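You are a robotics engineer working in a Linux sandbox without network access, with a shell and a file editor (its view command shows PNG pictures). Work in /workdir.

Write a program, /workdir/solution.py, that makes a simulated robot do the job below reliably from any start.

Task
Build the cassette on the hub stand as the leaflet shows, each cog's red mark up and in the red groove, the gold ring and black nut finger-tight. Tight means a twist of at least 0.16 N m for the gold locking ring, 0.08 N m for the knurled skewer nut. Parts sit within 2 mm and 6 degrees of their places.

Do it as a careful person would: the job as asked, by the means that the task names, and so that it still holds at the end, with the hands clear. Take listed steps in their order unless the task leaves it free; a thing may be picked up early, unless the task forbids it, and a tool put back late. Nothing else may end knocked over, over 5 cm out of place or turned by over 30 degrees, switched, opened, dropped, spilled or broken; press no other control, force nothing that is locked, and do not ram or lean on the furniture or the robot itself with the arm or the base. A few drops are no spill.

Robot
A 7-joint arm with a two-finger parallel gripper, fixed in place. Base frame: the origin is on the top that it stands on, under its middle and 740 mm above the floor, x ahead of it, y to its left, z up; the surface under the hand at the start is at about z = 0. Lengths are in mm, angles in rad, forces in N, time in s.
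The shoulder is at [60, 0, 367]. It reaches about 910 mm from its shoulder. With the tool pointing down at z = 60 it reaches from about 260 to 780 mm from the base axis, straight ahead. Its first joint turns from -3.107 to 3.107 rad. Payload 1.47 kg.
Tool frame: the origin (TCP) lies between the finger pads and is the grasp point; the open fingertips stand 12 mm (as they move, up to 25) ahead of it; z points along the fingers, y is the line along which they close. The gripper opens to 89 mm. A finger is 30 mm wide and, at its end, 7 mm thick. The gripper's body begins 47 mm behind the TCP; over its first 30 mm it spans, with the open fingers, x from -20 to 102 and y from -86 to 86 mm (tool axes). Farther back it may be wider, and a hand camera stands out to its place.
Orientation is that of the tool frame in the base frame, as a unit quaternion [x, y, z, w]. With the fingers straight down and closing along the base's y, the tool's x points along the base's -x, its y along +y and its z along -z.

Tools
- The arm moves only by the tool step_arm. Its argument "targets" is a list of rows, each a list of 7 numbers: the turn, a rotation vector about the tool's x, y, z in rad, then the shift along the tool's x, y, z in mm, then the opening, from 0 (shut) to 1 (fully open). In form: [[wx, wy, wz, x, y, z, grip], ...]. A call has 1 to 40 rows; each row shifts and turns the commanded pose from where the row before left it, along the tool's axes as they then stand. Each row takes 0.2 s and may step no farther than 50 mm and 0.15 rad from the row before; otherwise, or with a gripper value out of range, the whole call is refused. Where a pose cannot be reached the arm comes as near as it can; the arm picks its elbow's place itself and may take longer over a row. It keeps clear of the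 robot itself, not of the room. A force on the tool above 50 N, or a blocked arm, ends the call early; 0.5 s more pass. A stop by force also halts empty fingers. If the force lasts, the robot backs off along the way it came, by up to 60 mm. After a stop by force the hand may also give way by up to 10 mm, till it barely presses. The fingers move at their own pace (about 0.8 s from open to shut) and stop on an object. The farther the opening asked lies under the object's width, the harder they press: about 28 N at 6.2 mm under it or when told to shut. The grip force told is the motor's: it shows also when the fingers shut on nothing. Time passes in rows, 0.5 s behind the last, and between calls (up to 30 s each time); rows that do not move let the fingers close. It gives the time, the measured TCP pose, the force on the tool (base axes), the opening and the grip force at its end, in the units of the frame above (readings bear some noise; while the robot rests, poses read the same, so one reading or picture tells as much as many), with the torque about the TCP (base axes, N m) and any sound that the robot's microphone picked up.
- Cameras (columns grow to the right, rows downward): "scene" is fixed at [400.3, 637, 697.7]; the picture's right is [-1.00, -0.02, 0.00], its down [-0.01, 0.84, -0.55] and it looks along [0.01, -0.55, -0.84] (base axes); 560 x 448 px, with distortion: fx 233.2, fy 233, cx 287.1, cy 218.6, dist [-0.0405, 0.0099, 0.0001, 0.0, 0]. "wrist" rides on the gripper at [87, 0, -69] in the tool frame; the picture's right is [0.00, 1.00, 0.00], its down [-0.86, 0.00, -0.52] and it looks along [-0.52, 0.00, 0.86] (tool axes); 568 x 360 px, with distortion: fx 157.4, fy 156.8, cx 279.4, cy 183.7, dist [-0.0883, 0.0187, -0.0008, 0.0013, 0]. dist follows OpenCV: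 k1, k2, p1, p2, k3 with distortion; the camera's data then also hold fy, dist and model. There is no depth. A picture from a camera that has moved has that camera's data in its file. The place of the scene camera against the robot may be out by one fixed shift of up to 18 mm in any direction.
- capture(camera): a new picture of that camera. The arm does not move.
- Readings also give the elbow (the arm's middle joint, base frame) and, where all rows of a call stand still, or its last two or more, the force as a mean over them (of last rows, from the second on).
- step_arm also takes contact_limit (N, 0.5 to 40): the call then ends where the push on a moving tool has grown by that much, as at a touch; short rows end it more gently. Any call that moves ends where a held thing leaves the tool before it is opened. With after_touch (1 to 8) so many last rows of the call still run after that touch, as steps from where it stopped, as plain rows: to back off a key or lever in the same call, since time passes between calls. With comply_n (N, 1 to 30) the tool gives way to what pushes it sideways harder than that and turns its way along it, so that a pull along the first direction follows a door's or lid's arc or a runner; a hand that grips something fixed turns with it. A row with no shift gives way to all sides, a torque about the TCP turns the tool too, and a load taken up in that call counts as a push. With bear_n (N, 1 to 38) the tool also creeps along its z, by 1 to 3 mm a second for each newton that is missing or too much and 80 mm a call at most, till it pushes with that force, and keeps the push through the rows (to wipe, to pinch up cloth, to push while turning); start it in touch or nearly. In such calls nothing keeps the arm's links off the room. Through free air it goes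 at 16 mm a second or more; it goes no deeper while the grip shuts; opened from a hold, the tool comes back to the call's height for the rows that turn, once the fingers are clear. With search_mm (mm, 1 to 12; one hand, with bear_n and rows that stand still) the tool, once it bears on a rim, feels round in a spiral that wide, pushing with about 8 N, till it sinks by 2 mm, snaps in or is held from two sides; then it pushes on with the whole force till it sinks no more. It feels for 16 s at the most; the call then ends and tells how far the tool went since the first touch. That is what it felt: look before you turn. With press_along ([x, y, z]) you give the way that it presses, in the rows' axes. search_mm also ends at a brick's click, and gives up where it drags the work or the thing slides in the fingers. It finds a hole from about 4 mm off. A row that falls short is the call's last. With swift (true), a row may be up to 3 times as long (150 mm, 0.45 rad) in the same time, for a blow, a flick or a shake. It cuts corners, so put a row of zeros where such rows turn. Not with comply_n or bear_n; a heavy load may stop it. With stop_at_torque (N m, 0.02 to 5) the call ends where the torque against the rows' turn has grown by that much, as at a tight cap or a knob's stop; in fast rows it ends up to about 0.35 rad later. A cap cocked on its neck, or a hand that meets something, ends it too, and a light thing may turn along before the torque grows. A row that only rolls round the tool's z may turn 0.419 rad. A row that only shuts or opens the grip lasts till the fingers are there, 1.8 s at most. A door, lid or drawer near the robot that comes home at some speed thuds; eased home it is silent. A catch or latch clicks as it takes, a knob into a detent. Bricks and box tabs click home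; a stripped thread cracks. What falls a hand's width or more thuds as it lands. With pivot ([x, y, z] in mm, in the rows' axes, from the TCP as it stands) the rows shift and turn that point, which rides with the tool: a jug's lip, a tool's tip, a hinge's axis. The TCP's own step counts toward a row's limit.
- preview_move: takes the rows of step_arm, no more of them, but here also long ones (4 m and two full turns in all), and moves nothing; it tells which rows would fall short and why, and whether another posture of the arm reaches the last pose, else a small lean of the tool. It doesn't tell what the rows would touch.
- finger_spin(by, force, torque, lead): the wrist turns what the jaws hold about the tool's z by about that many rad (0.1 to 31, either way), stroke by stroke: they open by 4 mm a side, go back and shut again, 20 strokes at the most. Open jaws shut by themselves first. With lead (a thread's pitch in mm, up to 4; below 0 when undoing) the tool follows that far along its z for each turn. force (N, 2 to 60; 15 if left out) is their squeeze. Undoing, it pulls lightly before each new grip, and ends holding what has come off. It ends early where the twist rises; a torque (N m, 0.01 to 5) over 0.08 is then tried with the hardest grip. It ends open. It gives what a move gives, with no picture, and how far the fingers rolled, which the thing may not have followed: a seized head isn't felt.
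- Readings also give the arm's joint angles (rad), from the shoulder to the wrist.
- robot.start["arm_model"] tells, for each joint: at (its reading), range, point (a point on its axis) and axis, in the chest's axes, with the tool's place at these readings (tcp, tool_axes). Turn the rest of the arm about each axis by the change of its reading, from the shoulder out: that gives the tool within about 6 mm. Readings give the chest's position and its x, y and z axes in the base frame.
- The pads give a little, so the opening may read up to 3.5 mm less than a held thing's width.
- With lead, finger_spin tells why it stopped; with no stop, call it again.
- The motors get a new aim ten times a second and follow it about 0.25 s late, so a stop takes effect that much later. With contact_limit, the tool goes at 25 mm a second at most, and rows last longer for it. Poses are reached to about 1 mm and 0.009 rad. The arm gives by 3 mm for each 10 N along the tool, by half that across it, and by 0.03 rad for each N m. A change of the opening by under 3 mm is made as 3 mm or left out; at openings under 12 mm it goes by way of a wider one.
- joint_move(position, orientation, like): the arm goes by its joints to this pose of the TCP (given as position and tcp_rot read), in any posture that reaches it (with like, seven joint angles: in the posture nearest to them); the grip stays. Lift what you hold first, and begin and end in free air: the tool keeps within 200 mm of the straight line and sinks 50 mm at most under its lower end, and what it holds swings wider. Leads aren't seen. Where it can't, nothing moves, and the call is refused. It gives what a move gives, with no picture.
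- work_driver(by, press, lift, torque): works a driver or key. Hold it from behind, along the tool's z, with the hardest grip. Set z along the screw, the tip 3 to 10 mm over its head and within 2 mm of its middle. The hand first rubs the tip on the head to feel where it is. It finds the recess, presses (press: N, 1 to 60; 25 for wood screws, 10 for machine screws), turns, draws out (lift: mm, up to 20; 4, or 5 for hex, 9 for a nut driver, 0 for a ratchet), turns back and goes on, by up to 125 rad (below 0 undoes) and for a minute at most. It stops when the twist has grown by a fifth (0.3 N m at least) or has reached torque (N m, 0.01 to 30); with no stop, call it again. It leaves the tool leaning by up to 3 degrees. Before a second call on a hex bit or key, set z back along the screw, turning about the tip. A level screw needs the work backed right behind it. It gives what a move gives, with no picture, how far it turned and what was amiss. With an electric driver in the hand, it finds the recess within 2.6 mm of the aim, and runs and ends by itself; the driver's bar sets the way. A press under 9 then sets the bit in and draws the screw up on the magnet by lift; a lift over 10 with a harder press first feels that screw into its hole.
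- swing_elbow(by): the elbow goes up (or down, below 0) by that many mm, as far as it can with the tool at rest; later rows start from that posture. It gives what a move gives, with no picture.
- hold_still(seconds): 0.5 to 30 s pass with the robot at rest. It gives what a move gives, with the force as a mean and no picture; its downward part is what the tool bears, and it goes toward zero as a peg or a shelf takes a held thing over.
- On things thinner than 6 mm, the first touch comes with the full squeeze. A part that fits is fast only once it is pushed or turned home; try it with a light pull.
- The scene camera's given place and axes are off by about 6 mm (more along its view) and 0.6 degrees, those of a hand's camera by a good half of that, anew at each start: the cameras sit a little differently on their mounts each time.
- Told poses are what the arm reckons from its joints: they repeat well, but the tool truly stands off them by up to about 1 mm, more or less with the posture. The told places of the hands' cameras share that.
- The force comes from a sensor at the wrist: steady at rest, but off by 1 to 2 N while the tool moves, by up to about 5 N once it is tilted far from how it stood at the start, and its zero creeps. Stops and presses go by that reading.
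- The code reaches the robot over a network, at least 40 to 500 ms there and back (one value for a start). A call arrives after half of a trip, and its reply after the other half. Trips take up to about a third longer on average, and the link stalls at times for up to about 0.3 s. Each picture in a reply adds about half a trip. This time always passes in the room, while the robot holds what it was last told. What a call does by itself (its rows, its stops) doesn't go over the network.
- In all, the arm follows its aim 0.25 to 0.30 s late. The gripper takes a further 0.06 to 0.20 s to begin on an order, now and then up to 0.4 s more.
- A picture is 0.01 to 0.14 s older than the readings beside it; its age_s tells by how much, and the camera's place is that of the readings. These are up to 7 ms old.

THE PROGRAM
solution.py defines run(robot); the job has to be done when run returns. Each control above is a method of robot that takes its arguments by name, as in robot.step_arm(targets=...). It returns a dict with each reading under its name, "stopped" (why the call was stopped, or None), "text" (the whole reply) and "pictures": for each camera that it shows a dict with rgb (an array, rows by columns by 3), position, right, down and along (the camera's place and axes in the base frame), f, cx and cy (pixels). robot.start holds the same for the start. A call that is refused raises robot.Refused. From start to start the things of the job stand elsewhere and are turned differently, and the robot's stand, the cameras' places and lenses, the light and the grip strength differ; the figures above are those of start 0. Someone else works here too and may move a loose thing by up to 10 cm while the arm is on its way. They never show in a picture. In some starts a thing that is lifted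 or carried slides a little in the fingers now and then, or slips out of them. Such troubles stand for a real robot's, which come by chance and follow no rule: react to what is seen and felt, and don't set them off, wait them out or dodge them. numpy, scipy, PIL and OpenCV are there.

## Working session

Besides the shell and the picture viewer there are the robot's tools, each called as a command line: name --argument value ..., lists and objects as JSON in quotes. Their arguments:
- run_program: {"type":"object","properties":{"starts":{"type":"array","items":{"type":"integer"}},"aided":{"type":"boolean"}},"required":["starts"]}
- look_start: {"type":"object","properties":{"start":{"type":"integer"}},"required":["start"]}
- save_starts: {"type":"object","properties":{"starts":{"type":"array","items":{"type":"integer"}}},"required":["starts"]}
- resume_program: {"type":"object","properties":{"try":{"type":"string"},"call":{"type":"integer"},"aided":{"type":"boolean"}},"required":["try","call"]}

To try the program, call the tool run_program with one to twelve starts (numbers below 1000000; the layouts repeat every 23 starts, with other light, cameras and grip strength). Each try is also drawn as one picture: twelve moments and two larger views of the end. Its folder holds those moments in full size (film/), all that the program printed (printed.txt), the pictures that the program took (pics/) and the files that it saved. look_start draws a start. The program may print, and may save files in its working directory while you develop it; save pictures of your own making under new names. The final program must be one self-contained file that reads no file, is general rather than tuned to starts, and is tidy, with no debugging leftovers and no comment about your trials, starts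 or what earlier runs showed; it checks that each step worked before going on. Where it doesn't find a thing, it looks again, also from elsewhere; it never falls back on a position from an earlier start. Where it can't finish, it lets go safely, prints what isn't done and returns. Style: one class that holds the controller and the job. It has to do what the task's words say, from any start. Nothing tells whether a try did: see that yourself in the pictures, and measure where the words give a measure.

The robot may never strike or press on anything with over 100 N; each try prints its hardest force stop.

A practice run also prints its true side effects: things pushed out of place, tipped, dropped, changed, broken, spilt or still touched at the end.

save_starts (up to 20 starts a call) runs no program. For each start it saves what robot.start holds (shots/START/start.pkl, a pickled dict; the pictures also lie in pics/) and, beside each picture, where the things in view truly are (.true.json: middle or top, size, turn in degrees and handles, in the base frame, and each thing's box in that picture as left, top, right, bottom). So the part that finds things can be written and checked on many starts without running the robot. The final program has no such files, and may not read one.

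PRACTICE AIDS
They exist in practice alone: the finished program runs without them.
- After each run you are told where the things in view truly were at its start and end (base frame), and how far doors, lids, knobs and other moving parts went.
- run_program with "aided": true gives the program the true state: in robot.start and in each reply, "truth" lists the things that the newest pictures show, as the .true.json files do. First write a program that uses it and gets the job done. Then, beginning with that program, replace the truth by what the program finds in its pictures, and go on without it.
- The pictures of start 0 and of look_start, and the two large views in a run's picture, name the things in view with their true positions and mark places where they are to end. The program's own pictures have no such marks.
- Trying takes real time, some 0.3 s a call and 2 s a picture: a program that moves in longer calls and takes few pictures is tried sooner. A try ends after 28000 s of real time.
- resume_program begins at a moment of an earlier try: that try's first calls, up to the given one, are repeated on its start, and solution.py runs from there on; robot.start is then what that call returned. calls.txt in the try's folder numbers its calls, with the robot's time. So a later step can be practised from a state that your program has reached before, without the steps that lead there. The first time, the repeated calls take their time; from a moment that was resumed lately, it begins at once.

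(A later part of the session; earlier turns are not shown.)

run_program --starts '[133,152,140,141,142,143,144,145,146,159,160,161]'

```text
start 133: the program ran to its end; ended at 1029 s after 486 calls; force stops 0; side effects: none; picture: runs/042_start133/film.png
truly, at the start (base frame, mm): cog spacer middle [347.0, -181.0, 24.0], turned 3.0 degrees; thirty two tooth cog middle [772.0, 93.0, 78.0], turned -177.0 degrees; cog spacer middle [425.0, -177.0, 24.0], turned 3.0 degrees; twenty eight tooth cog middle [363.0, 72.0, 70.0], turned -177.0 degrees; cog spacer middle [503.0, -173.0, 24.0], turned 3.0 degrees; twenty four tooth cog middle [775.0, 47.0, 62.0], turned -177.0 degrees; cog spacer middle [581.0, -169.0, 24.0], turned 3.0 degrees; twenty one tooth cog middle [365.0, 25.0, 56.0], turned -177.0 degrees; cog spacer middle [659.0, -165.0, 24.0], turned 3.0 degrees; eighteen tooth cog middle [368.0, -22.0, 50.0], turned -177.0 degrees; cog spacer middle [736.0, -161.0, 24.0], turned 3.0 degrees; sixteen tooth cog middle [777.0, 0.0, 46.0], turned -177.0 degrees; cog spacer middle [814.0, -156.0, 24.0], turned 3.0 degrees; fourteen tooth cog middle [776.0, -78.0, 21.0], turned -22.0 degrees; twelve tooth cog middle [377.0, -99.0, 22.0], turned 43.0 degrees; gold locking ring middle [482.0, -104.0, 25.0], turned 3.0 degrees
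truly, at the end (base frame, mm): thirty two tooth cog middle [571.0, 23.0, 130.0], turned 2.0 degrees; twenty eight tooth cog middle [571.0, 23.0, 135.0], turned 2.0 degrees; twenty four tooth cog middle [571.0, 23.0, 139.0], turned 2.0 degrees; twenty one tooth cog middle [571.0, 23.0, 144.0], turned 2.0 degrees; eighteen tooth cog middle [571.0, 23.0, 149.0], turned 2.0 degrees; sixteen tooth cog middle [571.0, 23.0, 153.0], turned 2.0 degrees; fourteen tooth cog middle [571.0, 23.0, 158.0], turned 2.0 degrees; twelve tooth cog middle [571.0, 23.0, 161.0], turned 3.0 degrees; gold locking ring middle [571.0, 23.0, 163.0], turned 122.0 degrees; knurled skewer nut middle [571.0, 23.0, 185.0], turned 70.0 degrees; hub stand middle [571.0, 23.0, 101.0], turned 3.0 degrees; cassette board middle [574.0, -47.0, 14.0], turned 3.0 degrees; cassette leaflet middle [638.0, 286.0, 133.0], turned 6.0 degrees; rusty bearing middle [359.0, 147.0, 24.0], turned -177.0 degrees; scrap tray middle [253.0, 157.0, 13.0], turned 3.0 degrees
Trouble with the 24-tooth cog: stopped in row 5: the held thing left the tool; the commanded pose is now the measured one

start 152: the program ran to its end; ended at 1031 s after 474 calls; force stops 0; side effects: none; picture: runs/042_start152/film.png
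truly, at the start (base frame, mm): cog spacer middle [426.0, -68.0, 24.0], turned 40.0 degrees; thirty two tooth cog middle [596.0, 408.0, 78.0], turned -140.0 degrees; cog spacer middle [485.0, -18.0, 24.0], turned 40.0 degrees; twenty eight tooth cog middle [284.0, 142.0, 70.0], turned -140.0 degrees; cog spacer middle [544.0, 33.0, 24.0], turned 40.0 degrees; twenty four tooth cog middle [627.0, 372.0, 62.0], turned -140.0 degrees; cog spacer middle [604.0, 83.0, 24.0], turned 40.0 degrees; twenty one tooth cog middle [315.0, 106.0, 56.0], turned -140.0 degrees; eighteen tooth cog middle [345.0, 71.0, 50.0], turned -140.0 degrees; cog spacer middle [722.0, 185.0, 24.0], turned 40.0 degrees; sixteen tooth cog middle [657.0, 336.0, 46.0], turned -140.0 degrees; fourteen tooth cog middle [704.0, 274.0, 21.0], turned 15.0 degrees; twelve tooth cog middle [400.0, 15.0, 22.0], turned 80.0 degrees; gold locking ring middle [486.0, 75.0, 25.0], turned 40.0 degrees; knurled skewer nut middle [361.0, 221.0, 22.0], turned 24.0 degrees; hub stand middle [479.0, 230.0, 101.0], turned 40.0 degrees
truly, at the end (base frame, mm): thirty two tooth cog middle [477.0, 231.0, 130.0], turned 39.0 degrees; twenty eight tooth cog middle [477.0, 231.0, 135.0], turned 39.0 degrees; twenty four tooth cog middle [477.0, 231.0, 139.0], turned 39.0 degrees; twenty one tooth cog middle [477.0, 231.0, 144.0], turned 39.0 degrees; eighteen tooth cog middle [477.0, 231.0, 149.0], turned 39.0 degrees; sixteen tooth cog middle [477.0, 231.0, 153.0], turned 40.0 degrees; fourteen tooth cog middle [477.0, 231.0, 158.0], turned 39.0 degrees; twelve tooth cog middle [477.0, 231.0, 161.0], turned 39.0 degrees; gold locking ring middle [477.0, 231.0, 163.0], turned 142.0 degrees; knurled skewer nut middle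 [477.0, 231.0, 185.0], turned 113.0 degrees; hub stand middle [477.0, 231.0, 101.0], turned 40.0 degrees; cassette board middle [522.0, 178.0, 14.0], turned 40.0 degrees; rusty bearing middle [236.0, 199.0, 24.0], turned -140.0 degrees; cassette leaflet middle [390.0, 537.0, 133.0], turned 30.0 degrees; scrap tray middle [146.0, 143.0, 13.0], turned 40.0 degrees

start 140: the program ran to its end; ended at 951 s after 455 calls; force stops 0; side effects: none; picture: runs/042_start140/film.png
truly, at the start (base frame, mm): cog spacer middle [296.0, -106.0, 24.0], turned -4.0 degrees; thirty two tooth cog middle [752.0, 115.0, 78.0], turned 176.0 degrees; cog spacer middle [374.0, -111.0, 24.0], turned -4.0 degrees; twenty eight tooth cog middle [343.0, 143.0, 70.0], turned 176.0 degrees; cog spacer middle [452.0, -117.0, 24.0], turned -4.0 degrees; twenty four tooth cog middle [748.0, 68.0, 62.0], turned 176.0 degrees; cog spacer middle [529.0, -122.0, 24.0], turned -4.0 degrees; twenty one tooth cog middle [339.0, 97.0, 56.0], turned 176.0 degrees; cog spacer middle [607.0, -128.0, 24.0], turned -4.0 degrees; eighteen tooth cog middle [336.0, 50.0, 50.0], turned 176.0 degrees; cog spacer middle [685.0, -133.0, 24.0], turned -4.0 degrees; sixteen tooth cog middle [745.0, 21.0, 46.0], turned 176.0 degrees; cog spacer middle [763.0, -139.0, 24.0], turned -4.0 degrees; fourteen tooth cog middle [735.0, -56.0, 21.0], turned -29.0 degrees; twelve tooth cog middle [336.0, -28.0, 22.0], turned 36.0 degrees; gold locking ring middle [440.0, -46.0, 25.0], turned -4.0 degrees
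truly, at the end (base frame, mm): thirty two tooth cog middle [543.0, 69.0, 130.0], turned -5.0 degrees; twenty eight tooth cog middle [543.0, 69.0, 135.0], turned -5.0 degrees; twenty four tooth cog middle [543.0, 69.0, 139.0], turned -5.0 degrees; twenty one tooth cog middle [543.0, 69.0, 144.0], turned -5.0 degrees; eighteen tooth cog middle [543.0, 69.0, 149.0], turned -5.0 degrees; sixteen tooth cog middle [543.0, 69.0, 153.0], turned -5.0 degrees; fourteen tooth cog middle [543.0, 69.0, 158.0], turned -5.0 degrees; twelve tooth cog middle [543.0, 69.0, 161.0], turned -5.0 degrees; gold locking ring middle [543.0, 69.0, 163.0], turned 105.0 degrees; knurled skewer nut middle [543.0, 69.0, 185.0], turned 177.0 degrees; hub stand middle [543.0, 69.0, 101.0], turned -4.0 degrees; cassette board middle [538.0, 0.0, 14.0], turned -4.0 degrees; cassette leaflet middle [663.0, 306.0, 133.0], turned 4.0 degrees; rusty bearing middle [348.0, 219.0, 24.0], turned 176.0 degrees; scrap tray middle [244.0, 241.0, 13.0], turned -4.0 degrees

start 141: the program ran to its end; ended at 965 s after 453 calls; force stops 0; side effects: none; picture: runs/042_start141/film.png
truly, at the start (base frame, mm): cog spacer middle [341.0, -125.0, 24.0], turned 3.0 degrees; thirty two tooth cog middle [767.0, 150.0, 78.0], turned -177.0 degrees; cog spacer middle [419.0, -121.0, 24.0], turned 3.0 degrees; twenty eight tooth cog middle [357.0, 128.0, 70.0], turned -177.0 degrees; cog spacer middle [497.0, -117.0, 24.0], turned 3.0 degrees; twenty four tooth cog middle [769.0, 103.0, 62.0], turned -177.0 degrees; cog spacer middle [575.0, -113.0, 24.0], turned 3.0 degrees; twenty one tooth cog middle [360.0, 81.0, 56.0], turned -177.0 degrees; cog spacer middle [653.0, -108.0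, 24.0], turned 3.0 degrees; eighteen tooth cog middle [362.0, 34.0, 50.0], turned -177.0 degrees; cog spacer middle [731.0, -104.0, 24.0], turned 3.0 degrees; sixteen tooth cog middle [772.0, 56.0, 46.0], turned -177.0 degrees; cog spacer middle [809.0, -100.0, 24.0], turned 3.0 degrees; fourteen tooth cog middle [771.0, -22.0, 21.0], turned -22.0 degrees; twelve tooth cog middle [371.0, -43.0, 22.0], turned 43.0 degrees; gold locking ring middle [476.0, -47.0, 25.0], turned 3.0 degrees
truly, at the end (base frame, mm): thirty two tooth cog middle [565.0, 80.0, 130.0], turned 2.0 degrees; twenty eight tooth cog middle [565.0, 79.0, 135.0], turned 2.0 degrees; twenty four tooth cog middle [565.0, 79.0, 139.0], turned 2.0 degrees; twenty one tooth cog middle [565.0, 79.0, 144.0], turned 2.0 degrees; eighteen tooth cog middle [565.0, 79.0, 149.0], turned 2.0 degrees; sixteen tooth cog middle [565.0, 79.0, 153.0], turned 2.0 degrees; fourteen tooth cog middle [565.0, 80.0, 158.0], turned 3.0 degrees; twelve tooth cog middle [565.0, 79.0, 161.0], turned 3.0 degrees; gold locking ring middle [565.0, 79.0, 163.0], turned 121.0 degrees; knurled skewer nut middle [565.0, 79.0, 185.0], turned 125.0 degrees; hub stand middle [565.0, 79.0, 101.0], turned 3.0 degrees; cassette board middle [569.0, 10.0, 14.0], turned 3.0 degrees; cassette leaflet middle [620.0, 362.0, 133.0], turned 12.0 degrees; rusty bearing middle [353.0, 203.0, 24.0], turned -177.0 degrees; scrap tray middle [248.0, 213.0, 13.0], turned 3.0 degrees

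start 142: the program ran to its end; ended at 1078 s after 458 calls; force stops 0; side effects: none; picture: runs/042_start142/film.png
truly, at the start (base frame, mm): cog spacer middle [266.0, 85.0, 24.0], turned 1.0 degrees; thirty two tooth cog middle [699.0, 348.0, 78.0], turned -179.0 degrees; cog spacer middle [344.0, 87.0, 24.0], turned 1.0 degrees; twenty eight tooth cog middle [289.0, 338.0, 70.0], turned -179.0 degrees; cog spacer middle [422.0, 89.0, 24.0], turned 1.0 degrees; twenty four tooth cog middle [700.0, 301.0, 62.0], turned -179.0 degrees; cog spacer middle [500.0, 91.0, 24.0], turned 1.0 degrees; twenty one tooth cog middle [290.0, 291.0, 56.0], turned -178.0 degrees; cog spacer middle [578.0, 93.0, 24.0], turned 1.0 degrees; eighteen tooth cog middle [291.0, 244.0, 50.0], turned -179.0 degrees; cog spacer middle [656.0, 95.0, 24.0], turned 1.0 degrees; sixteen tooth cog middle [701.0, 254.0, 46.0], turned -179.0 degrees; cog spacer middle [734.0, 97.0, 24.0], turned 1.0 degrees; fourteen tooth cog middle [698.0, 176.0, 21.0], turned -24.0 degrees; twelve tooth cog middle [298.0, 166.0, 22.0], turned 41.0 degrees; gold locking ring middle [403.0, 159.0, 25.0], turned 1.0 degrees
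truly, at the end (base frame, mm): thirty two tooth cog middle [496.0, 283.0, 130.0], turned 1.0 degrees; twenty eight tooth cog middle [496.0, 283.0, 135.0], turned 0.0 degrees; twenty four tooth cog middle [496.0, 283.0, 139.0], turned 1.0 degrees; twenty one tooth cog middle [496.0, 283.0, 144.0], turned 0.0 degrees; eighteen tooth cog middle [496.0, 283.0, 149.0], turned 0.0 degrees; sixteen tooth cog middle [496.0, 283.0, 153.0], turned 2.0 degrees; fourteen tooth cog middle [496.0, 283.0, 158.0], turned 2.0 degrees; twelve tooth cog middle [496.0, 283.0, 161.0], turned 1.0 degrees; gold locking ring middle [496.0, 283.0, 163.0], turned 119.0 degrees; knurled skewer nut middle [496.0, 283.0, 185.0], turned 113.0 degrees; hub stand middle [496.0, 283.0, 101.0], turned 1.0 degrees; cassette board middle [497.0, 213.0, 14.0], turned 1.0 degrees; cassette leaflet middle [559.0, 502.0, 133.0], turned -1.0 degrees; rusty bearing middle [287.0, 413.0, 24.0], turned -179.0 degrees; scrap tray middle [181.0, 425.0, 13.0], turned 1.0 degrees

start 143: the program ran to its end; ended at 909 s after 455 calls; force stops 0; side effects: none; picture: runs/042_start143/film.png
truly, at the start (base frame, mm): cog spacer middle [291.0, -200.0, 24.0], turned 4.0 degrees; thirty two tooth cog middle [712.0, 81.0, 78.0], turned -176.0 degrees; cog spacer middle [369.0, -195.0, 24.0], turned 4.0 degrees; twenty eight tooth cog middle [303.0, 53.0, 70.0], turned -176.0 degrees; cog spacer middle [446.0, -189.0, 24.0], turned 4.0 degrees; twenty four tooth cog middle [715.0, 34.0, 62.0], turned -176.0 degrees; cog spacer middle [524.0, -184.0, 24.0], turned 4.0 degrees; twenty one tooth cog middle [306.0, 6.0, 56.0], turned -176.0 degrees; cog spacer middle [602.0, -179.0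, 24.0], turned 4.0 degrees; eighteen tooth cog middle [309.0, -41.0, 50.0], turned -176.0 degrees; cog spacer middle [680.0, -173.0, 24.0], turned 4.0 degrees; sixteen tooth cog middle [718.0, -13.0, 46.0], turned -176.0 degrees; cog spacer middle [758.0, -168.0, 24.0], turned 4.0 degrees; fourteen tooth cog middle [718.0, -91.0, 21.0], turned -21.0 degrees; twelve tooth cog middle [319.0, -118.0, 22.0], turned 44.0 degrees; gold locking ring middle [425.0, -121.0, 25.0], turned 4.0 degrees
truly, at the end (base frame, mm): thirty two tooth cog middle [511.0, 8.0, 130.0], turned 3.0 degrees; twenty eight tooth cog middle [511.0, 7.0, 135.0], turned 3.0 degrees; twenty four tooth cog middle [511.0, 7.0, 139.0], turned 3.0 degrees; twenty one tooth cog middle [511.0, 7.0, 144.0], turned 3.0 degrees; eighteen tooth cog middle [511.0, 7.0, 149.0], turned 3.0 degrees; sixteen tooth cog middle [511.0, 7.0, 153.0], turned 3.0 degrees; fourteen tooth cog middle [511.0, 7.0, 158.0], turned 3.0 degrees; twelve tooth cog middle [511.0, 7.0, 161.0], turned 3.0 degrees; gold locking ring middle [511.0, 7.0, 163.0], turned 117.0 degrees; knurled skewer nut middle [511.0, 7.0, 185.0], turned -180.0 degrees; hub stand middle [511.0, 7.0, 101.0], turned 4.0 degrees; cassette board middle [516.0, -62.0, 14.0], turned 4.0 degrees; cassette leaflet middle [583.0, 252.0, 133.0], turned -3.0 degrees; rusty bearing middle [297.0, 128.0, 24.0], turned -176.0 degrees; scrap tray middle [192.0, 136.0, 13.0], turned 4.0 degrees

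start 144: the program ran to its end; ended at 911 s after 459 calls; force stops 0; side effects: none; picture: runs/042_start144/film.png
truly, at the start (base frame, mm): cog spacer middle [299.0, -97.0, 24.0], turned -5.0 degrees; thirty two tooth cog middle [758.0, 117.0, 78.0], turned 175.0 degrees; cog spacer middle [377.0, -104.0, 24.0], turned -5.0 degrees; twenty eight tooth cog middle [349.0, 151.0, 70.0], turned 175.0 degrees; cog spacer middle [455.0, -110.0, 24.0], turned -5.0 degrees; twenty four tooth cog middle [754.0, 70.0, 62.0], turned 175.0 degrees; cog spacer middle [532.0, -117.0, 24.0], turned -5.0 degrees; twenty one tooth cog middle [345.0, 105.0, 56.0], turned 175.0 degrees; cog spacer middle [610.0, -123.0, 24.0], turned -5.0 degrees; eighteen tooth cog middle [341.0, 58.0, 50.0], turned 175.0 degrees; cog spacer middle [688.0, -130.0, 24.0], turned -5.0 degrees; sixteen tooth cog middle [750.0, 24.0, 46.0], turned 175.0 degrees; cog spacer middle [766.0, -136.0, 24.0], turned -5.0 degrees; fourteen tooth cog middle [738.0, -53.0, 21.0], turned -30.0 degrees; twelve tooth cog middle [340.0, -20.0, 22.0], turned 35.0 degrees; gold locking ring middle [444.0, -39.0, 25.0], turned -5.0 degrees
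truly, at the end (base frame, mm): thirty two tooth cog middle [549.0, 75.0, 130.0], turned -6.0 degrees; twenty eight tooth cog middle [549.0, 75.0, 135.0], turned -6.0 degrees; twenty four tooth cog middle [549.0, 74.0, 139.0], turned -6.0 degrees; twenty one tooth cog middle [549.0, 74.0, 144.0], turned -6.0 degrees; eighteen tooth cog middle [549.0, 74.0, 149.0], turned -6.0 degrees; sixteen tooth cog middle [549.0, 75.0, 153.0], turned -4.0 degrees; fourteen tooth cog middle [549.0, 75.0, 158.0], turned -4.0 degrees; twelve tooth cog middle [549.0, 75.0, 161.0], turned -5.0 degrees; gold locking ring middle [549.0, 74.0, 163.0], turned 102.0 degrees; knurled skewer nut middle [549.0, 74.0, 185.0], turned -7.0 degrees; hub stand middle [549.0, 74.0, 101.0], turned -5.0 degrees; cassette board middle [543.0, 5.0, 14.0], turned -5.0 degrees; cassette leaflet middle [680.0, 309.0, 133.0], turned -10.0 degrees; rusty bearing middle [355.0, 226.0, 24.0], turned 175.0 degrees; scrap tray middle [252.0, 250.0, 13.0], turned -5.0 degrees

start 145: the program ran to its end; ended at 1047 s after 498 calls; force stops 0; side effects: none; picture: runs/042_start145/film.png
truly, at the start (base frame, mm): cog spacer middle [334.0, 140.0, 24.0], turned 50.0 degrees; thirty two tooth cog middle [426.0, 637.0, 78.0], turned -130.0 degrees; cog spacer middle [385.0, 199.0, 24.0], turned 50.0 degrees; twenty eight tooth cog middle [161.0, 324.0, 70.0], turned -130.0 degrees; cog spacer middle [435.0, 259.0, 24.0], turned 50.0 degrees; twenty four tooth cog middle [461.0, 607.0, 62.0], turned -130.0 degrees; cog spacer middle [485.0, 318.0, 24.0], turned 50.0 degrees; twenty one tooth cog middle [197.0, 294.0, 56.0], turned -130.0 degrees; cog spacer middle [536.0, 378.0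, 24.0], turned 50.0 degrees; eighteen tooth cog middle [232.0, 264.0, 50.0], turned -130.0 degrees; cog spacer middle [586.0, 437.0, 24.0], turned 50.0 degrees; sixteen tooth cog middle [497.0, 577.0, 46.0], turned -130.0 degrees; cog spacer middle [636.0, 497.0, 24.0], turned 50.0 degrees; fourteen tooth cog middle [553.0, 523.0, 21.0], turned 25.0 degrees; twelve tooth cog middle [295.0, 217.0, 22.0], turned 90.0 degrees; gold locking ring middle [371.0, 291.0, 25.0], turned 50.0 degrees
truly, at the end (base frame, mm): thirty two tooth cog middle [340.0, 442.0, 130.0], turned 48.0 degrees; twenty eight tooth cog middle [340.0, 442.0, 135.0], turned 48.0 degrees; twenty four tooth cog middle [340.0, 442.0, 139.0], turned 48.0 degrees; twenty one tooth cog middle [340.0, 442.0, 144.0], turned 48.0 degrees; eighteen tooth cog middle [340.0, 442.0, 149.0], turned 48.0 degrees; sixteen tooth cog middle [340.0, 442.0, 153.0], turned 48.0 degrees; fourteen tooth cog middle [340.0, 442.0, 158.0], turned 49.0 degrees; twelve tooth cog middle [340.0, 442.0, 161.0], turned 49.0 degrees; gold locking ring middle [340.0, 442.0, 163.0], turned 160.0 degrees; knurled skewer nut middle [340.0, 442.0, 185.0], turned -48.0 degrees; hub stand middle [340.0, 442.0, 101.0], turned 48.0 degrees; cassette board middle [392.0, 397.0, 14.0], turned 50.0 degrees; rusty bearing middle [103.0, 373.0, 24.0], turned -130.0 degrees; cassette leaflet middle [188.0, 708.0, 133.0], turned 42.0 degrees; scrap tray middle [24.0, 303.0, 13.0], turned 50.0 degrees
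Trouble with the 18-tooth cog: a place is out of reach

start 146: the program ran to its end; ended at 670 s after 317 calls; force stops 0; side effects: none; picture: runs/042_start146/film.png
truly, at the start (base frame, mm): cog spacer middle [324.0, -241.0, 24.0], turned -4.0 degrees; thirty two tooth cog middle [779.0, -20.0, 78.0], turned 176.0 degrees; cog spacer middle [402.0, -247.0, 24.0], turned -4.0 degrees; twenty eight tooth cog middle [370.0, 8.0, 70.0], turned 176.0 degrees; cog spacer middle [479.0, -252.0, 24.0], turned -4.0 degrees; twenty four tooth cog middle [776.0, -67.0, 62.0], turned 176.0 degrees; cog spacer middle [557.0, -257.0, 24.0], turned -4.0 degrees; twenty one tooth cog middle [367.0, -39.0, 56.0], turned 176.0 degrees; cog spacer middle [635.0, -263.0, 24.0], turned -4.0 degrees; eighteen tooth cog middle [364.0, -86.0, 50.0], turned 176.0 degrees; cog spacer middle [713.0, -268.0, 24.0], turned -4.0 degrees; sixteen tooth cog middle [773.0, -114.0, 46.0], turned 176.0 degrees; cog spacer middle [791.0, -273.0, 24.0], turned -4.0 degrees; fourteen tooth cog middle [762.0, -191.0, 21.0], turned -29.0 degrees; twelve tooth cog middle [363.0, -164.0, 22.0], turned 36.0 degrees; gold locking ring middle [467.0, -181.0, 25.0], turned -4.0 degrees
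truly, at the end (base frame, mm): thirty two tooth cog middle [571.0, -66.0, 130.0], turned -4.0 degrees; twenty eight tooth cog middle [571.0, -66.0, 134.0], turned -4.0 degrees; twenty four tooth cog middle [571.0, -66.0, 139.0], turned -4.0 degrees; twenty one tooth cog middle [571.0, -66.0, 144.0], turned -4.0 degrees; eighteen tooth cog middle [571.0, -66.0, 149.0], turned -4.0 degrees; sixteen tooth cog middle [571.0, -66.0, 153.0], turned -4.0 degrees; cog spacer middle [791.0, -273.0, 24.0], turned -4.0 degrees; fourteen tooth cog middle [762.0, -191.0, 21.0], turned -29.0 degrees; twelve tooth cog middle [363.0, -164.0, 22.0], turned 36.0 degrees; gold locking ring middle [467.0, -181.0, 25.0], turned -4.0 degrees; knurled skewer nut middle [688.0, -128.0, 22.0], turned 3.0 degrees; hub stand middle [571.0, -66.0, 101.0], turned -4.0 degrees; cassette board middle [566.0, -136.0, 14.0], turned -4.0 degrees
Trouble with spacer 7: it does not go on
Trouble with spacer 7: a place is out of reach
Trouble with spacer 7: a place is out of reach
Trouble with spacer 7: a place is out of reach
Trouble with spacer 7: a place is out of reach
Stopped: spacer 7 could not be fitted. Not done: spacer 7, the 14-tooth cog, the 12-tooth cog, the gold ring, the skewer nut

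start 159: the program ran to its end; ended at 1131 s after 490 calls; force stops 0; side effects: none; picture: runs/042_start159/film.png
truly, at the start (base frame, mm): cog spacer middle [334.0, 78.0, 24.0], turned 39.0 degrees; thirty two tooth cog middle [518.0, 550.0, 78.0], turned -141.0 degrees; twenty eight tooth cog middle [199.0, 292.0, 70.0], turned -141.0 degrees; twenty four tooth cog middle [547.0, 513.0, 62.0], turned -141.0 degrees; twenty one tooth cog middle [228.0, 255.0, 56.0], turned -141.0 degrees; eighteen tooth cog middle [258.0, 219.0, 50.0], turned -141.0 degrees; sixteen tooth cog middle [577.0, 477.0, 46.0], turned -141.0 degrees; fourteen tooth cog middle [622.0, 413.0, 21.0], turned 14.0 degrees; twelve tooth cog middle [311.0, 162.0, 22.0], turned 79.0 degrees; gold locking ring middle [399.0, 220.0, 25.0], turned 39.0 degrees; rusty bearing middle [152.0, 350.0, 24.0], turned -141.0 degrees; scrap tray middle [60.0, 296.0, 13.0], turned 39.0 degrees; cassette leaflet middle [282.0, 628.0, 133.0], turned 49.0 degrees; hub stand middle [396.0, 374.0, 101.0], turned 39.0 degrees; cassette board middle [440.0, 320.0, 14.0], turned 39.0 degrees
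truly, at the end (base frame, mm): thirty two tooth cog middle [396.0, 375.0, 130.0], turned 39.0 degrees; twenty eight tooth cog middle [396.0, 375.0, 135.0], turned 38.0 degrees; twenty four tooth cog middle [396.0, 375.0, 139.0], turned 38.0 degrees; twenty one tooth cog middle [396.0, 375.0, 144.0], turned 38.0 degrees; eighteen tooth cog middle [396.0, 375.0, 149.0], turned 38.0 degrees; sixteen tooth cog middle [396.0, 375.0, 153.0], turned 38.0 degrees; fourteen tooth cog middle [396.0, 374.0, 158.0], turned 39.0 degrees; twelve tooth cog middle [396.0, 375.0, 161.0], turned 39.0 degrees; gold locking ring middle [396.0, 375.0, 163.0], turned 150.0 degrees; knurled skewer nut middle [396.0, 375.0, 185.0], turned -44.0 degrees; hub stand middle [396.0, 375.0, 101.0], turned 39.0 degrees; cassette board middle [440.0, 320.0, 14.0], turned 39.0 degrees; cassette leaflet middle [282.0, 628.0, 133.0], turned 49.0 degrees; rusty bearing middle [152.0, 350.0, 24.0], turned -141.0 degrees; scrap tray middle [60.0, 296.0, 13.0], turned 39.0 degrees
Trouble with the 18-tooth cog: stopped in row 4: the held thing left the tool; the commanded pose is now the measured one

start 160: the program ran to its end; ended at 832 s after 410 calls; force stops 0; side effects: none; picture: runs/042_start160/film.png
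truly, at the start (base frame, mm): cog spacer middle [308.0, -166.0, 24.0], turned -4.0 degrees; thirty two tooth cog middle [764.0, 52.0, 78.0], turned 176.0 degrees; cog spacer middle [386.0, -172.0, 24.0], turned -4.0 degrees; twenty eight tooth cog middle [355.0, 83.0, 70.0], turned 176.0 degrees; cog spacer middle [463.0, -178.0, 24.0], turned -4.0 degrees; twenty four tooth cog middle [761.0, 5.0, 62.0], turned 176.0 degrees; cog spacer middle [541.0, -184.0, 24.0], turned -4.0 degrees; twenty one tooth cog middle [352.0, 36.0, 56.0], turned 176.0 degrees; cog spacer middle [619.0, -189.0, 24.0], turned -4.0 degrees; eighteen tooth cog middle [348.0, -11.0, 50.0], turned 176.0 degrees; cog spacer middle [697.0, -195.0, 24.0], turned -4.0 degrees; sixteen tooth cog middle [757.0, -42.0, 46.0], turned 176.0 degrees; cog spacer middle [774.0, -201.0, 24.0], turned -4.0 degrees; fourteen tooth cog middle [747.0, -119.0, 21.0], turned -29.0 degrees; twelve tooth cog middle [348.0, -89.0, 22.0], turned 36.0 degrees; gold locking ring middle [452.0, -107.0, 25.0], turned -4.0 degrees
truly, at the end (base frame, mm): thirty two tooth cog middle [555.0, 8.0, 130.0], turned -5.0 degrees; twenty eight tooth cog middle [555.0, 8.0, 135.0], turned -5.0 degrees; twenty four tooth cog middle [555.0, 8.0, 139.0], turned -5.0 degrees; twenty one tooth cog middle [556.0, 8.0, 144.0], turned -5.0 degrees; eighteen tooth cog middle [556.0, 8.0, 149.0], turned -5.0 degrees; sixteen tooth cog middle [556.0, 8.0, 153.0], turned -4.0 degrees; cog spacer middle [556.0, 8.0, 156.0], turned -3.0 degrees; fourteen tooth cog middle [765.0, -83.0, 19.0], turned -19.0 degrees; twelve tooth cog middle [348.0, -89.0, 22.0], turned 36.0 degrees; gold locking ring middle [452.0, -107.0, 25.0],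 turned -4.0 degrees; knurled skewer nut middle [657.0, -46.0, 22.0], turned 23.0 degrees; hub stand middle [556.0, 8.0, 101.0], turned -4.0 degrees; cassette board middle [550.0, -62.0, 14.0], turned -4.0 degrees; cassette leaflet middle [671.0, 269.0, 133.0], turned -21.0 degrees; yellow cycling jersey middle [1058.0, -31.0, 35.0], its own corners (two of the hem, then the upper outer ends) [[1119.0, -11.0, 1.0], [1066.0, -54.0, 1.0], [953.0, -12.0, 1.0], [1036.0, 10.0, 1.0]], the middle of its top edge [1044.0, -8.0, 77.0], 17% lying open
Trouble with the 14-tooth cog: the fingers did not get it
Trouble with the 14-tooth cog: the fingers did not get it
Trouble with the 14-tooth cog: the fingers did not get it
Trouble with the 14-tooth cog: the fingers did not get it
Trouble with the 14-tooth cog: the fingers did not get it
Stopped: the 14-tooth cog could not be fitted. Not done: the 14-tooth cog, the 12-tooth cog, the gold ring, the skewer nut

start 161: the program ran to its end; ended at 1082 s after 458 calls; force stops 0; side effects: none; picture: runs/042_start161/film.png
truly, at the start (base frame, mm): cog spacer middle [322.0, 107.0, 24.0], turned 41.0 degrees; thirty two tooth cog middle [486.0, 586.0, 78.0], turned -139.0 degrees; cog spacer middle [381.0, 159.0, 24.0], turned 41.0 degrees; twenty eight tooth cog middle [178.0, 316.0, 70.0], turned -139.0 degrees; cog spacer middle [440.0, 210.0, 24.0], turned 41.0 degrees; twenty four tooth cog middle [517.0, 551.0, 62.0], turned -139.0 degrees; cog spacer middle [498.0, 262.0, 24.0], turned 41.0 degrees; twenty one tooth cog middle [209.0, 280.0, 56.0], turned -139.0 degrees; cog spacer middle [557.0, 313.0, 24.0], turned 41.0 degrees; eighteen tooth cog middle [240.0, 245.0, 50.0], turned -139.0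 degrees; cog spacer middle [615.0, 365.0, 24.0], turned 41.0 degrees; sixteen tooth cog middle [548.0, 515.0, 46.0], turned -139.0 degrees; cog spacer middle [674.0, 416.0, 24.0], turned 41.0 degrees; fourteen tooth cog middle [596.0, 454.0, 21.0], turned 16.0 degrees; twelve tooth cog middle [295.0, 190.0, 22.0], turned 81.0 degrees; gold locking ring middle [381.0, 251.0, 25.0], turned 41.0 degrees
truly, at the end (base frame, mm): thirty two tooth cog middle [371.0, 406.0, 130.0], turned 41.0 degrees; twenty eight tooth cog middle [372.0, 406.0, 135.0], turned 40.0 degrees; twenty four tooth cog middle [372.0, 406.0, 139.0], turned 40.0 degrees; twenty one tooth cog middle [372.0, 406.0, 144.0], turned 40.0 degrees; eighteen tooth cog middle [372.0, 406.0, 149.0], turned 40.0 degrees; sixteen tooth cog middle [372.0, 406.0, 153.0], turned 41.0 degrees; fourteen tooth cog middle [372.0, 406.0, 158.0], turned 40.0 degrees; twelve tooth cog middle [372.0, 406.0, 161.0], turned 40.0 degrees; gold locking ring middle [372.0, 406.0, 163.0], turned 149.0 degrees; knurled skewer nut middle [372.0, 406.0, 185.0], turned -104.0 degrees; hub stand middle [372.0, 406.0, 101.0], turned 41.0 degrees; cassette board middle [418.0, 353.0, 14.0], turned 41.0 degrees; rusty bearing middle [128.0, 372.0, 24.0], turned -139.0 degrees; cassette leaflet middle [197.0, 645.0, 133.0], turned 40.0 degrees; scrap tray middle [40.0, 314.0, 13.0], turned 41.0 degrees
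```

```bash
cd /workdir; ls runs/042_start160 runs/042_start160/pics | head -60; tail -130 runs/042_start160/calls.txt | cut -c1-150 | head -70
```

```text
runs/042_start160:
calls.txt
film
film.png
pics
printed.txt
solution.py

runs/042_start160/pics:
000_scene.json
000_scene.png
000_wrist.json
000_wrist.png
004_wrist.json
004_wrist.png
006_wrist.json
006_wrist.png
009_wrist.json
009_wrist.png
011_wrist.json
011_wrist.png
013_wrist.json
013_wrist.png
019_wrist.json
019_wrist.png
047_wrist.json
047_wrist.png
071_wrist.json
071_wrist.png
098_wrist.json
098_wrist.png
122_wrist.json
122_wrist.png
146_wrist.json
146_wrist.png
168_wrist.json
168_wrist.png
192_wrist.json
192_wrist.png
213_wrist.json
213_wrist.png
236_wrist.json
236_wrist.png
257_wrist.json
257_wrist.png
279_wrist.json
279_wrist.png
301_wrist.json
301_wrist.png
324_wrist.json
324_wrist.png
335_wrist.json
335_wrist.png
339_wrist.json
339_wrist.png
341_wrist.json
341_wrist.png
344_wrist.json
344_wrist.png
347_wrist.json
280 579.3 s step_arm
281 581.2 s step_arm
282 582.7 s step_arm
283 583.8 s step_arm
284 584.7 s step_arm
285 587.6 s step_arm
286 590.0 s joint_move
287 592.0 s step_arm
288 592.2 s capture
289 595.2 s joint_move
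290 597.8 s joint_move
291 599.1 s step_arm
292 599.3 s capture
293 601.3 s step_arm
294 601.4 s capture
295 606.0 s step_arm
296 607.0 s step_arm
297 607.1 s capture
298 609.9 s step_arm
299 610.8 s step_arm
300 610.9 s capture
301 613.7 s step_arm
302 614.6 s step_arm
303 614.8 s capture
304 617.6 s step_arm
305 621.9 s step_arm
306 624.2 s joint_move
307 633.5 s step_arm
308 634.4 s step_arm
309 636.3 s step_arm
310 637.2 s step_arm
311 638.6 s step_arm
312 640.1 s step_arm
313 641.2 s step_arm
314 642.5 s step_arm
315 643.3 s step_arm
316 646.2 s step_arm
317 651.0 s joint_move
318 652.3 s step_arm
319 652.4 s capture
320 655.4 s joint_move
321 658.1 s joint_move
322 660.2 s step_arm
323 660.3 s capture
324 663.1 s step_arm
325 663.2 s capture
326 668.3 s step_arm
327 669.2 s step_arm
328 669.4 s capture
329 673.0 s step_arm
330 673.8 s step_arm
331 674.0 s capture
332 676.8 s step_arm
333 677.7 s step_arm
334 677.8 s capture
335 680.6 s step_arm
336 685.3 s step_arm
337 687.5 s joint_move
338 696.8 s step_arm
339 697.7 s step_arm
340 699.6 s step_arm
341 701.0 s step_arm
342 702.5 s step_arm
343 703.9 s step_arm
344 705.7 s step_arm
345 706.8 s step_arm
346 707.7 s step_arm
347 709.9 s step_arm
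348 713.9 s joint_move
349 715.2 s step_arm
```

View /workdir/runs/042_start160/film.png

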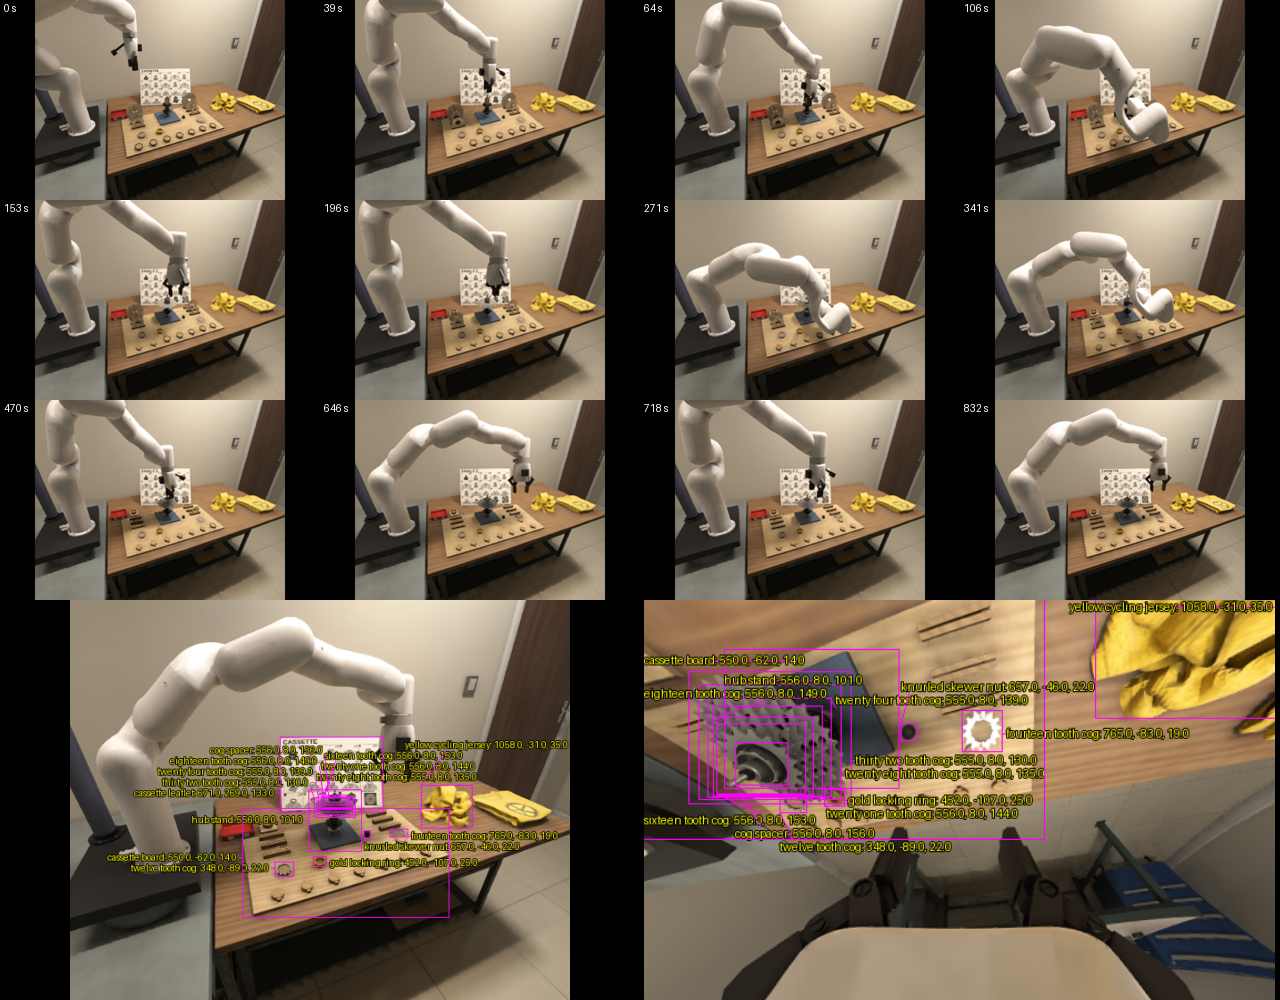

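```bash
cd /workdir && ls runs/042_start160/pics | grep png | tr '\n' ' '; cat tmp/mont.py; grep -n capture runs/042_start160/calls.txt | tail -26 | tr '\n' ';'
```

```text
000_scene.png 000_wrist.png 004_wrist.png 006_wrist.png 009_wrist.png 011_wrist.png 013_wrist.png 019_wrist.png 047_wrist.png 071_wrist.png 098_wrist.png 122_wrist.png 146_wrist.png 168_wrist.png 192_wrist.png 213_wrist.png 236_wrist.png 257_wrist.png 279_wrist.png 301_wrist.png 324_wrist.png 335_wrist.png 339_wrist.png 341_wrist.png 344_wrist.png 347_wrist.png 351_wrist.png 368_wrist.png 372_wrist.png 374_wrist.png 377_wrist.png 380_wrist.png 383_wrist.png 400_wrist.png 405_wrist.png 407_wrist.png 410_wrist.png 413_wrist.png 416_wrist.png 433_wrist.png 437_wrist.png 439_wrist.png 442_wrist.png 445_wrist.png 449_wrist.png import sys,cv2,numpy as np
out=sys.argv[1]; cols=int(sys.argv[2]); sc=float(sys.argv[3])
ims=[cv2.imread(f) for f in sys.argv[4:]]
ims=[cv2.resize(i,None,fx=sc,fy=sc,interpolation=cv2.INTER_CUBIC) for i in ims]
h=max(i.shape[0] for i in ims); w=max(i.shape[1] for i in ims)
ims=[np.pad(i,((0,h-i.shape[0]),(0,w-i.shape[1]),(0,0))) for i in ims]
for i,f in zip(ims,sys.argv[4:]): cv2.putText(i,f.split('/')[-1],(5,15),0,0.5,(0,255,255),1)
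while len(ims)%cols: ims.append(ims[0]*0)
cv2.imwrite(out,np.vstack([np.hstack(ims[i:i+cols]) for i in range(0,len(ims),cols)]))
256:256 528.5 s capture;278:278 573.5 s capture;288:288 592.2 s capture;292:292 599.3 s capture;294:294 601.4 s capture;297:297 607.1 s capture;300:300 610.9 s capture;303:303 614.8 s capture;319:319 652.4 s capture;323:323 660.3 s capture;325:325 663.2 s capture;328:328 669.4 s capture;331:331 674.0 s capture;334:334 677.8 s capture;350:350 715.3 s capture;354:354 722.4 s capture;356:356 724.5 s capture;359:359 731.9 s capture;362:362 735.7 s capture;365:365 739.6 s capture;381:381 777.1 s capture;385:385 784.2 s capture;387:387 786.5 s capture;390:390 792.1 s capture;393:393 796.1 s capture;396:396 799.9 s capture;
```

```bash
cd /workdir && p=runs/042_start160/pics; python tmp/mont.py tmp/m.png 2 1.4 $p/301_wrist.png $p/324_wrist.png $p/335_wrist.png $p/339_wrist.png $p/344_wrist.png $p/347_wrist.png
```

```text
(no output)
```

View /workdir/tmp/m.png

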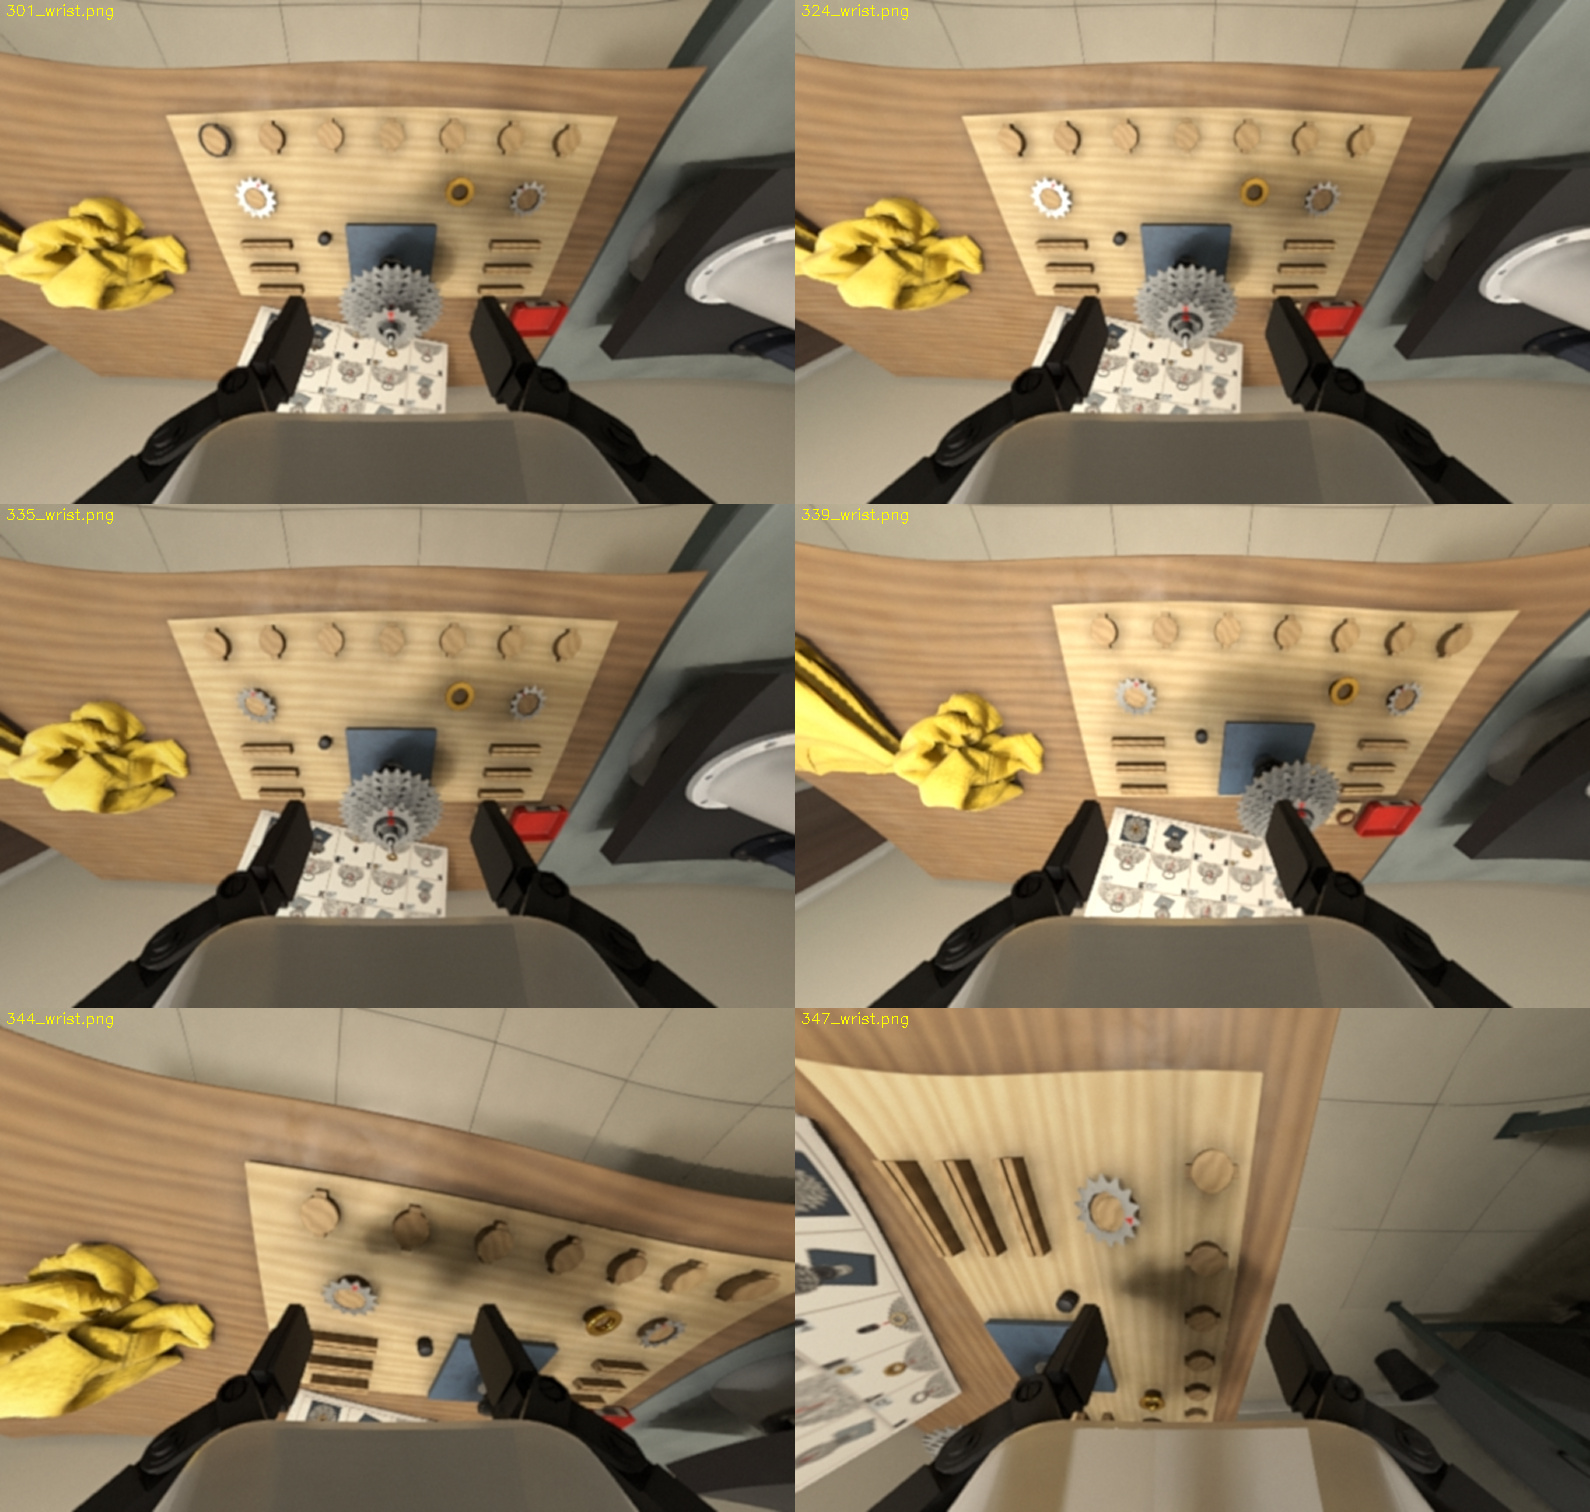

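```bash
cd /workdir && cat runs/042_start160/pics/004_wrist.json | head -40; echo; grep capture runs/042_start146/calls.txt | tail -12 | tr '\n' ';'; ls runs/042_start146/pics | grep png | tail -8 | tr '\n' ' '; sed -n 250,317p runs/042_start146/calls.txt | tr '\n' ';'; grep capture runs/042_start145/calls.txt | tr '\n' ';'
```

```text
{"position": [541.8, -163.8, 309.3], "right": [-0.9969, 0.0777, -0.0005], "down": [0.0663, 0.8542, 0.5157], "along": [0.0405, 0.5142, -0.8567], "f": 157.4, "cx": 279.4, "cy": 183.7, "fy": 156.8, "dist": [-0.0883, 0.0187, -0.0008, 0.0013, 0], "model": "radial", "age_s": 0.034}
157 333.0 s capture;176 375.9 s capture;197 419.6 s capture;216 462.7 s capture;237 506.8 s capture;256 547.8 s capture;292 627.2 s capture;296 634.5 s capture;298 637.5 s capture;301 642.3 s capture;304 647.2 s capture;307 651.2 s capture;281_wrist.png 301_wrist.png 340_wrist.png 344_wrist.png 346_wrist.png 349_wrist.png 352_wrist.png 355_wrist.png 250 539.3 s step_arm;251 540.7 s step_arm;252 542.6 s step_arm;253 544.8 s joint_move;254 545.8 s joint_move;255 547.5 s step_arm;256 547.8 s capture;257 550.8 s joint_move;258 557.0 s step_arm;259 558.1 s step_arm;260 560.1 s step_arm;261 562.0 s step_arm;262 566.3 s step_arm;263 567.7 s step_arm;264 570.0 s step_arm;265 573.0 s step_arm;266 576.1 s step_arm;267 577.6 s step_arm;268 579.9 s step_arm;269 581.4 s step_arm;270 583.4 s step_arm;271 585.3 s step_arm;272 587.4 s step_arm;273 588.5 s step_arm;274 591.0 s step_arm;275 594.0 s step_arm;276 597.1 s step_arm;277 598.6 s step_arm;278 600.9 s step_arm;279 602.5 s step_arm;280 604.4 s step_arm;281 606.3 s step_arm;282 607.6 s step_arm;283 608.6 s step_arm;284 611.3 s step_arm;285 615.3 s step_arm;286 618.0 s step_arm;287 619.4 s step_arm;288 620.5 s step_arm;289 622.6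 s step_arm;290 625.4 s joint_move;291 627.0 s step_arm;292 627.2 s capture;293 630.2 s joint_move;294 632.9 s joint_move;295 634.3 s step_arm;296 634.5 s capture;297 637.3 s step_arm;298 637.5 s capture;299 641.1 s step_arm;300 642.1 s step_arm;301 642.3 s capture;302 645.3 s step_arm;303 647.0 s step_arm;304 647.2 s capture;305 650.0 s step_arm;306 650.9 s step_arm;307 651.2 s capture;308 654.8 s step_arm;309 661.7 s step_arm;310 662.7 s step_arm;311 664.0 s step_arm;312 664.9 s step_arm;313 665.9 s step_arm;314 666.8 s step_arm;315 667.8 s step_arm;316 668.8 s step_arm;317 669.7 s step_arm;3 6.8 s capture;5 9.8 s capture;7 12.5 s capture;9 14.5 s capture;11 17.2 s capture;15 23.2 s capture;36 66.0 s capture;55 105.6 s capture;76 146.7 s capture;96 202.1 s capture;117 243.1 s capture;137 287.0 s capture;158 326.8 s capture;178 369.4 s capture;199 409.5 s capture;215 454.7 s capture;220 462.6 s capture;223 466.2 s capture;226 469.8 s capture;248 521.2 s capture;269 561.1 s capture;292 619.4 s capture;314 662.4 s capture;336 702.9 s capture;358 743.8 s capture;427 885.5 s capture;431 892.1 s capture;433 894.1 s capture;438 908.0 s capture;
```

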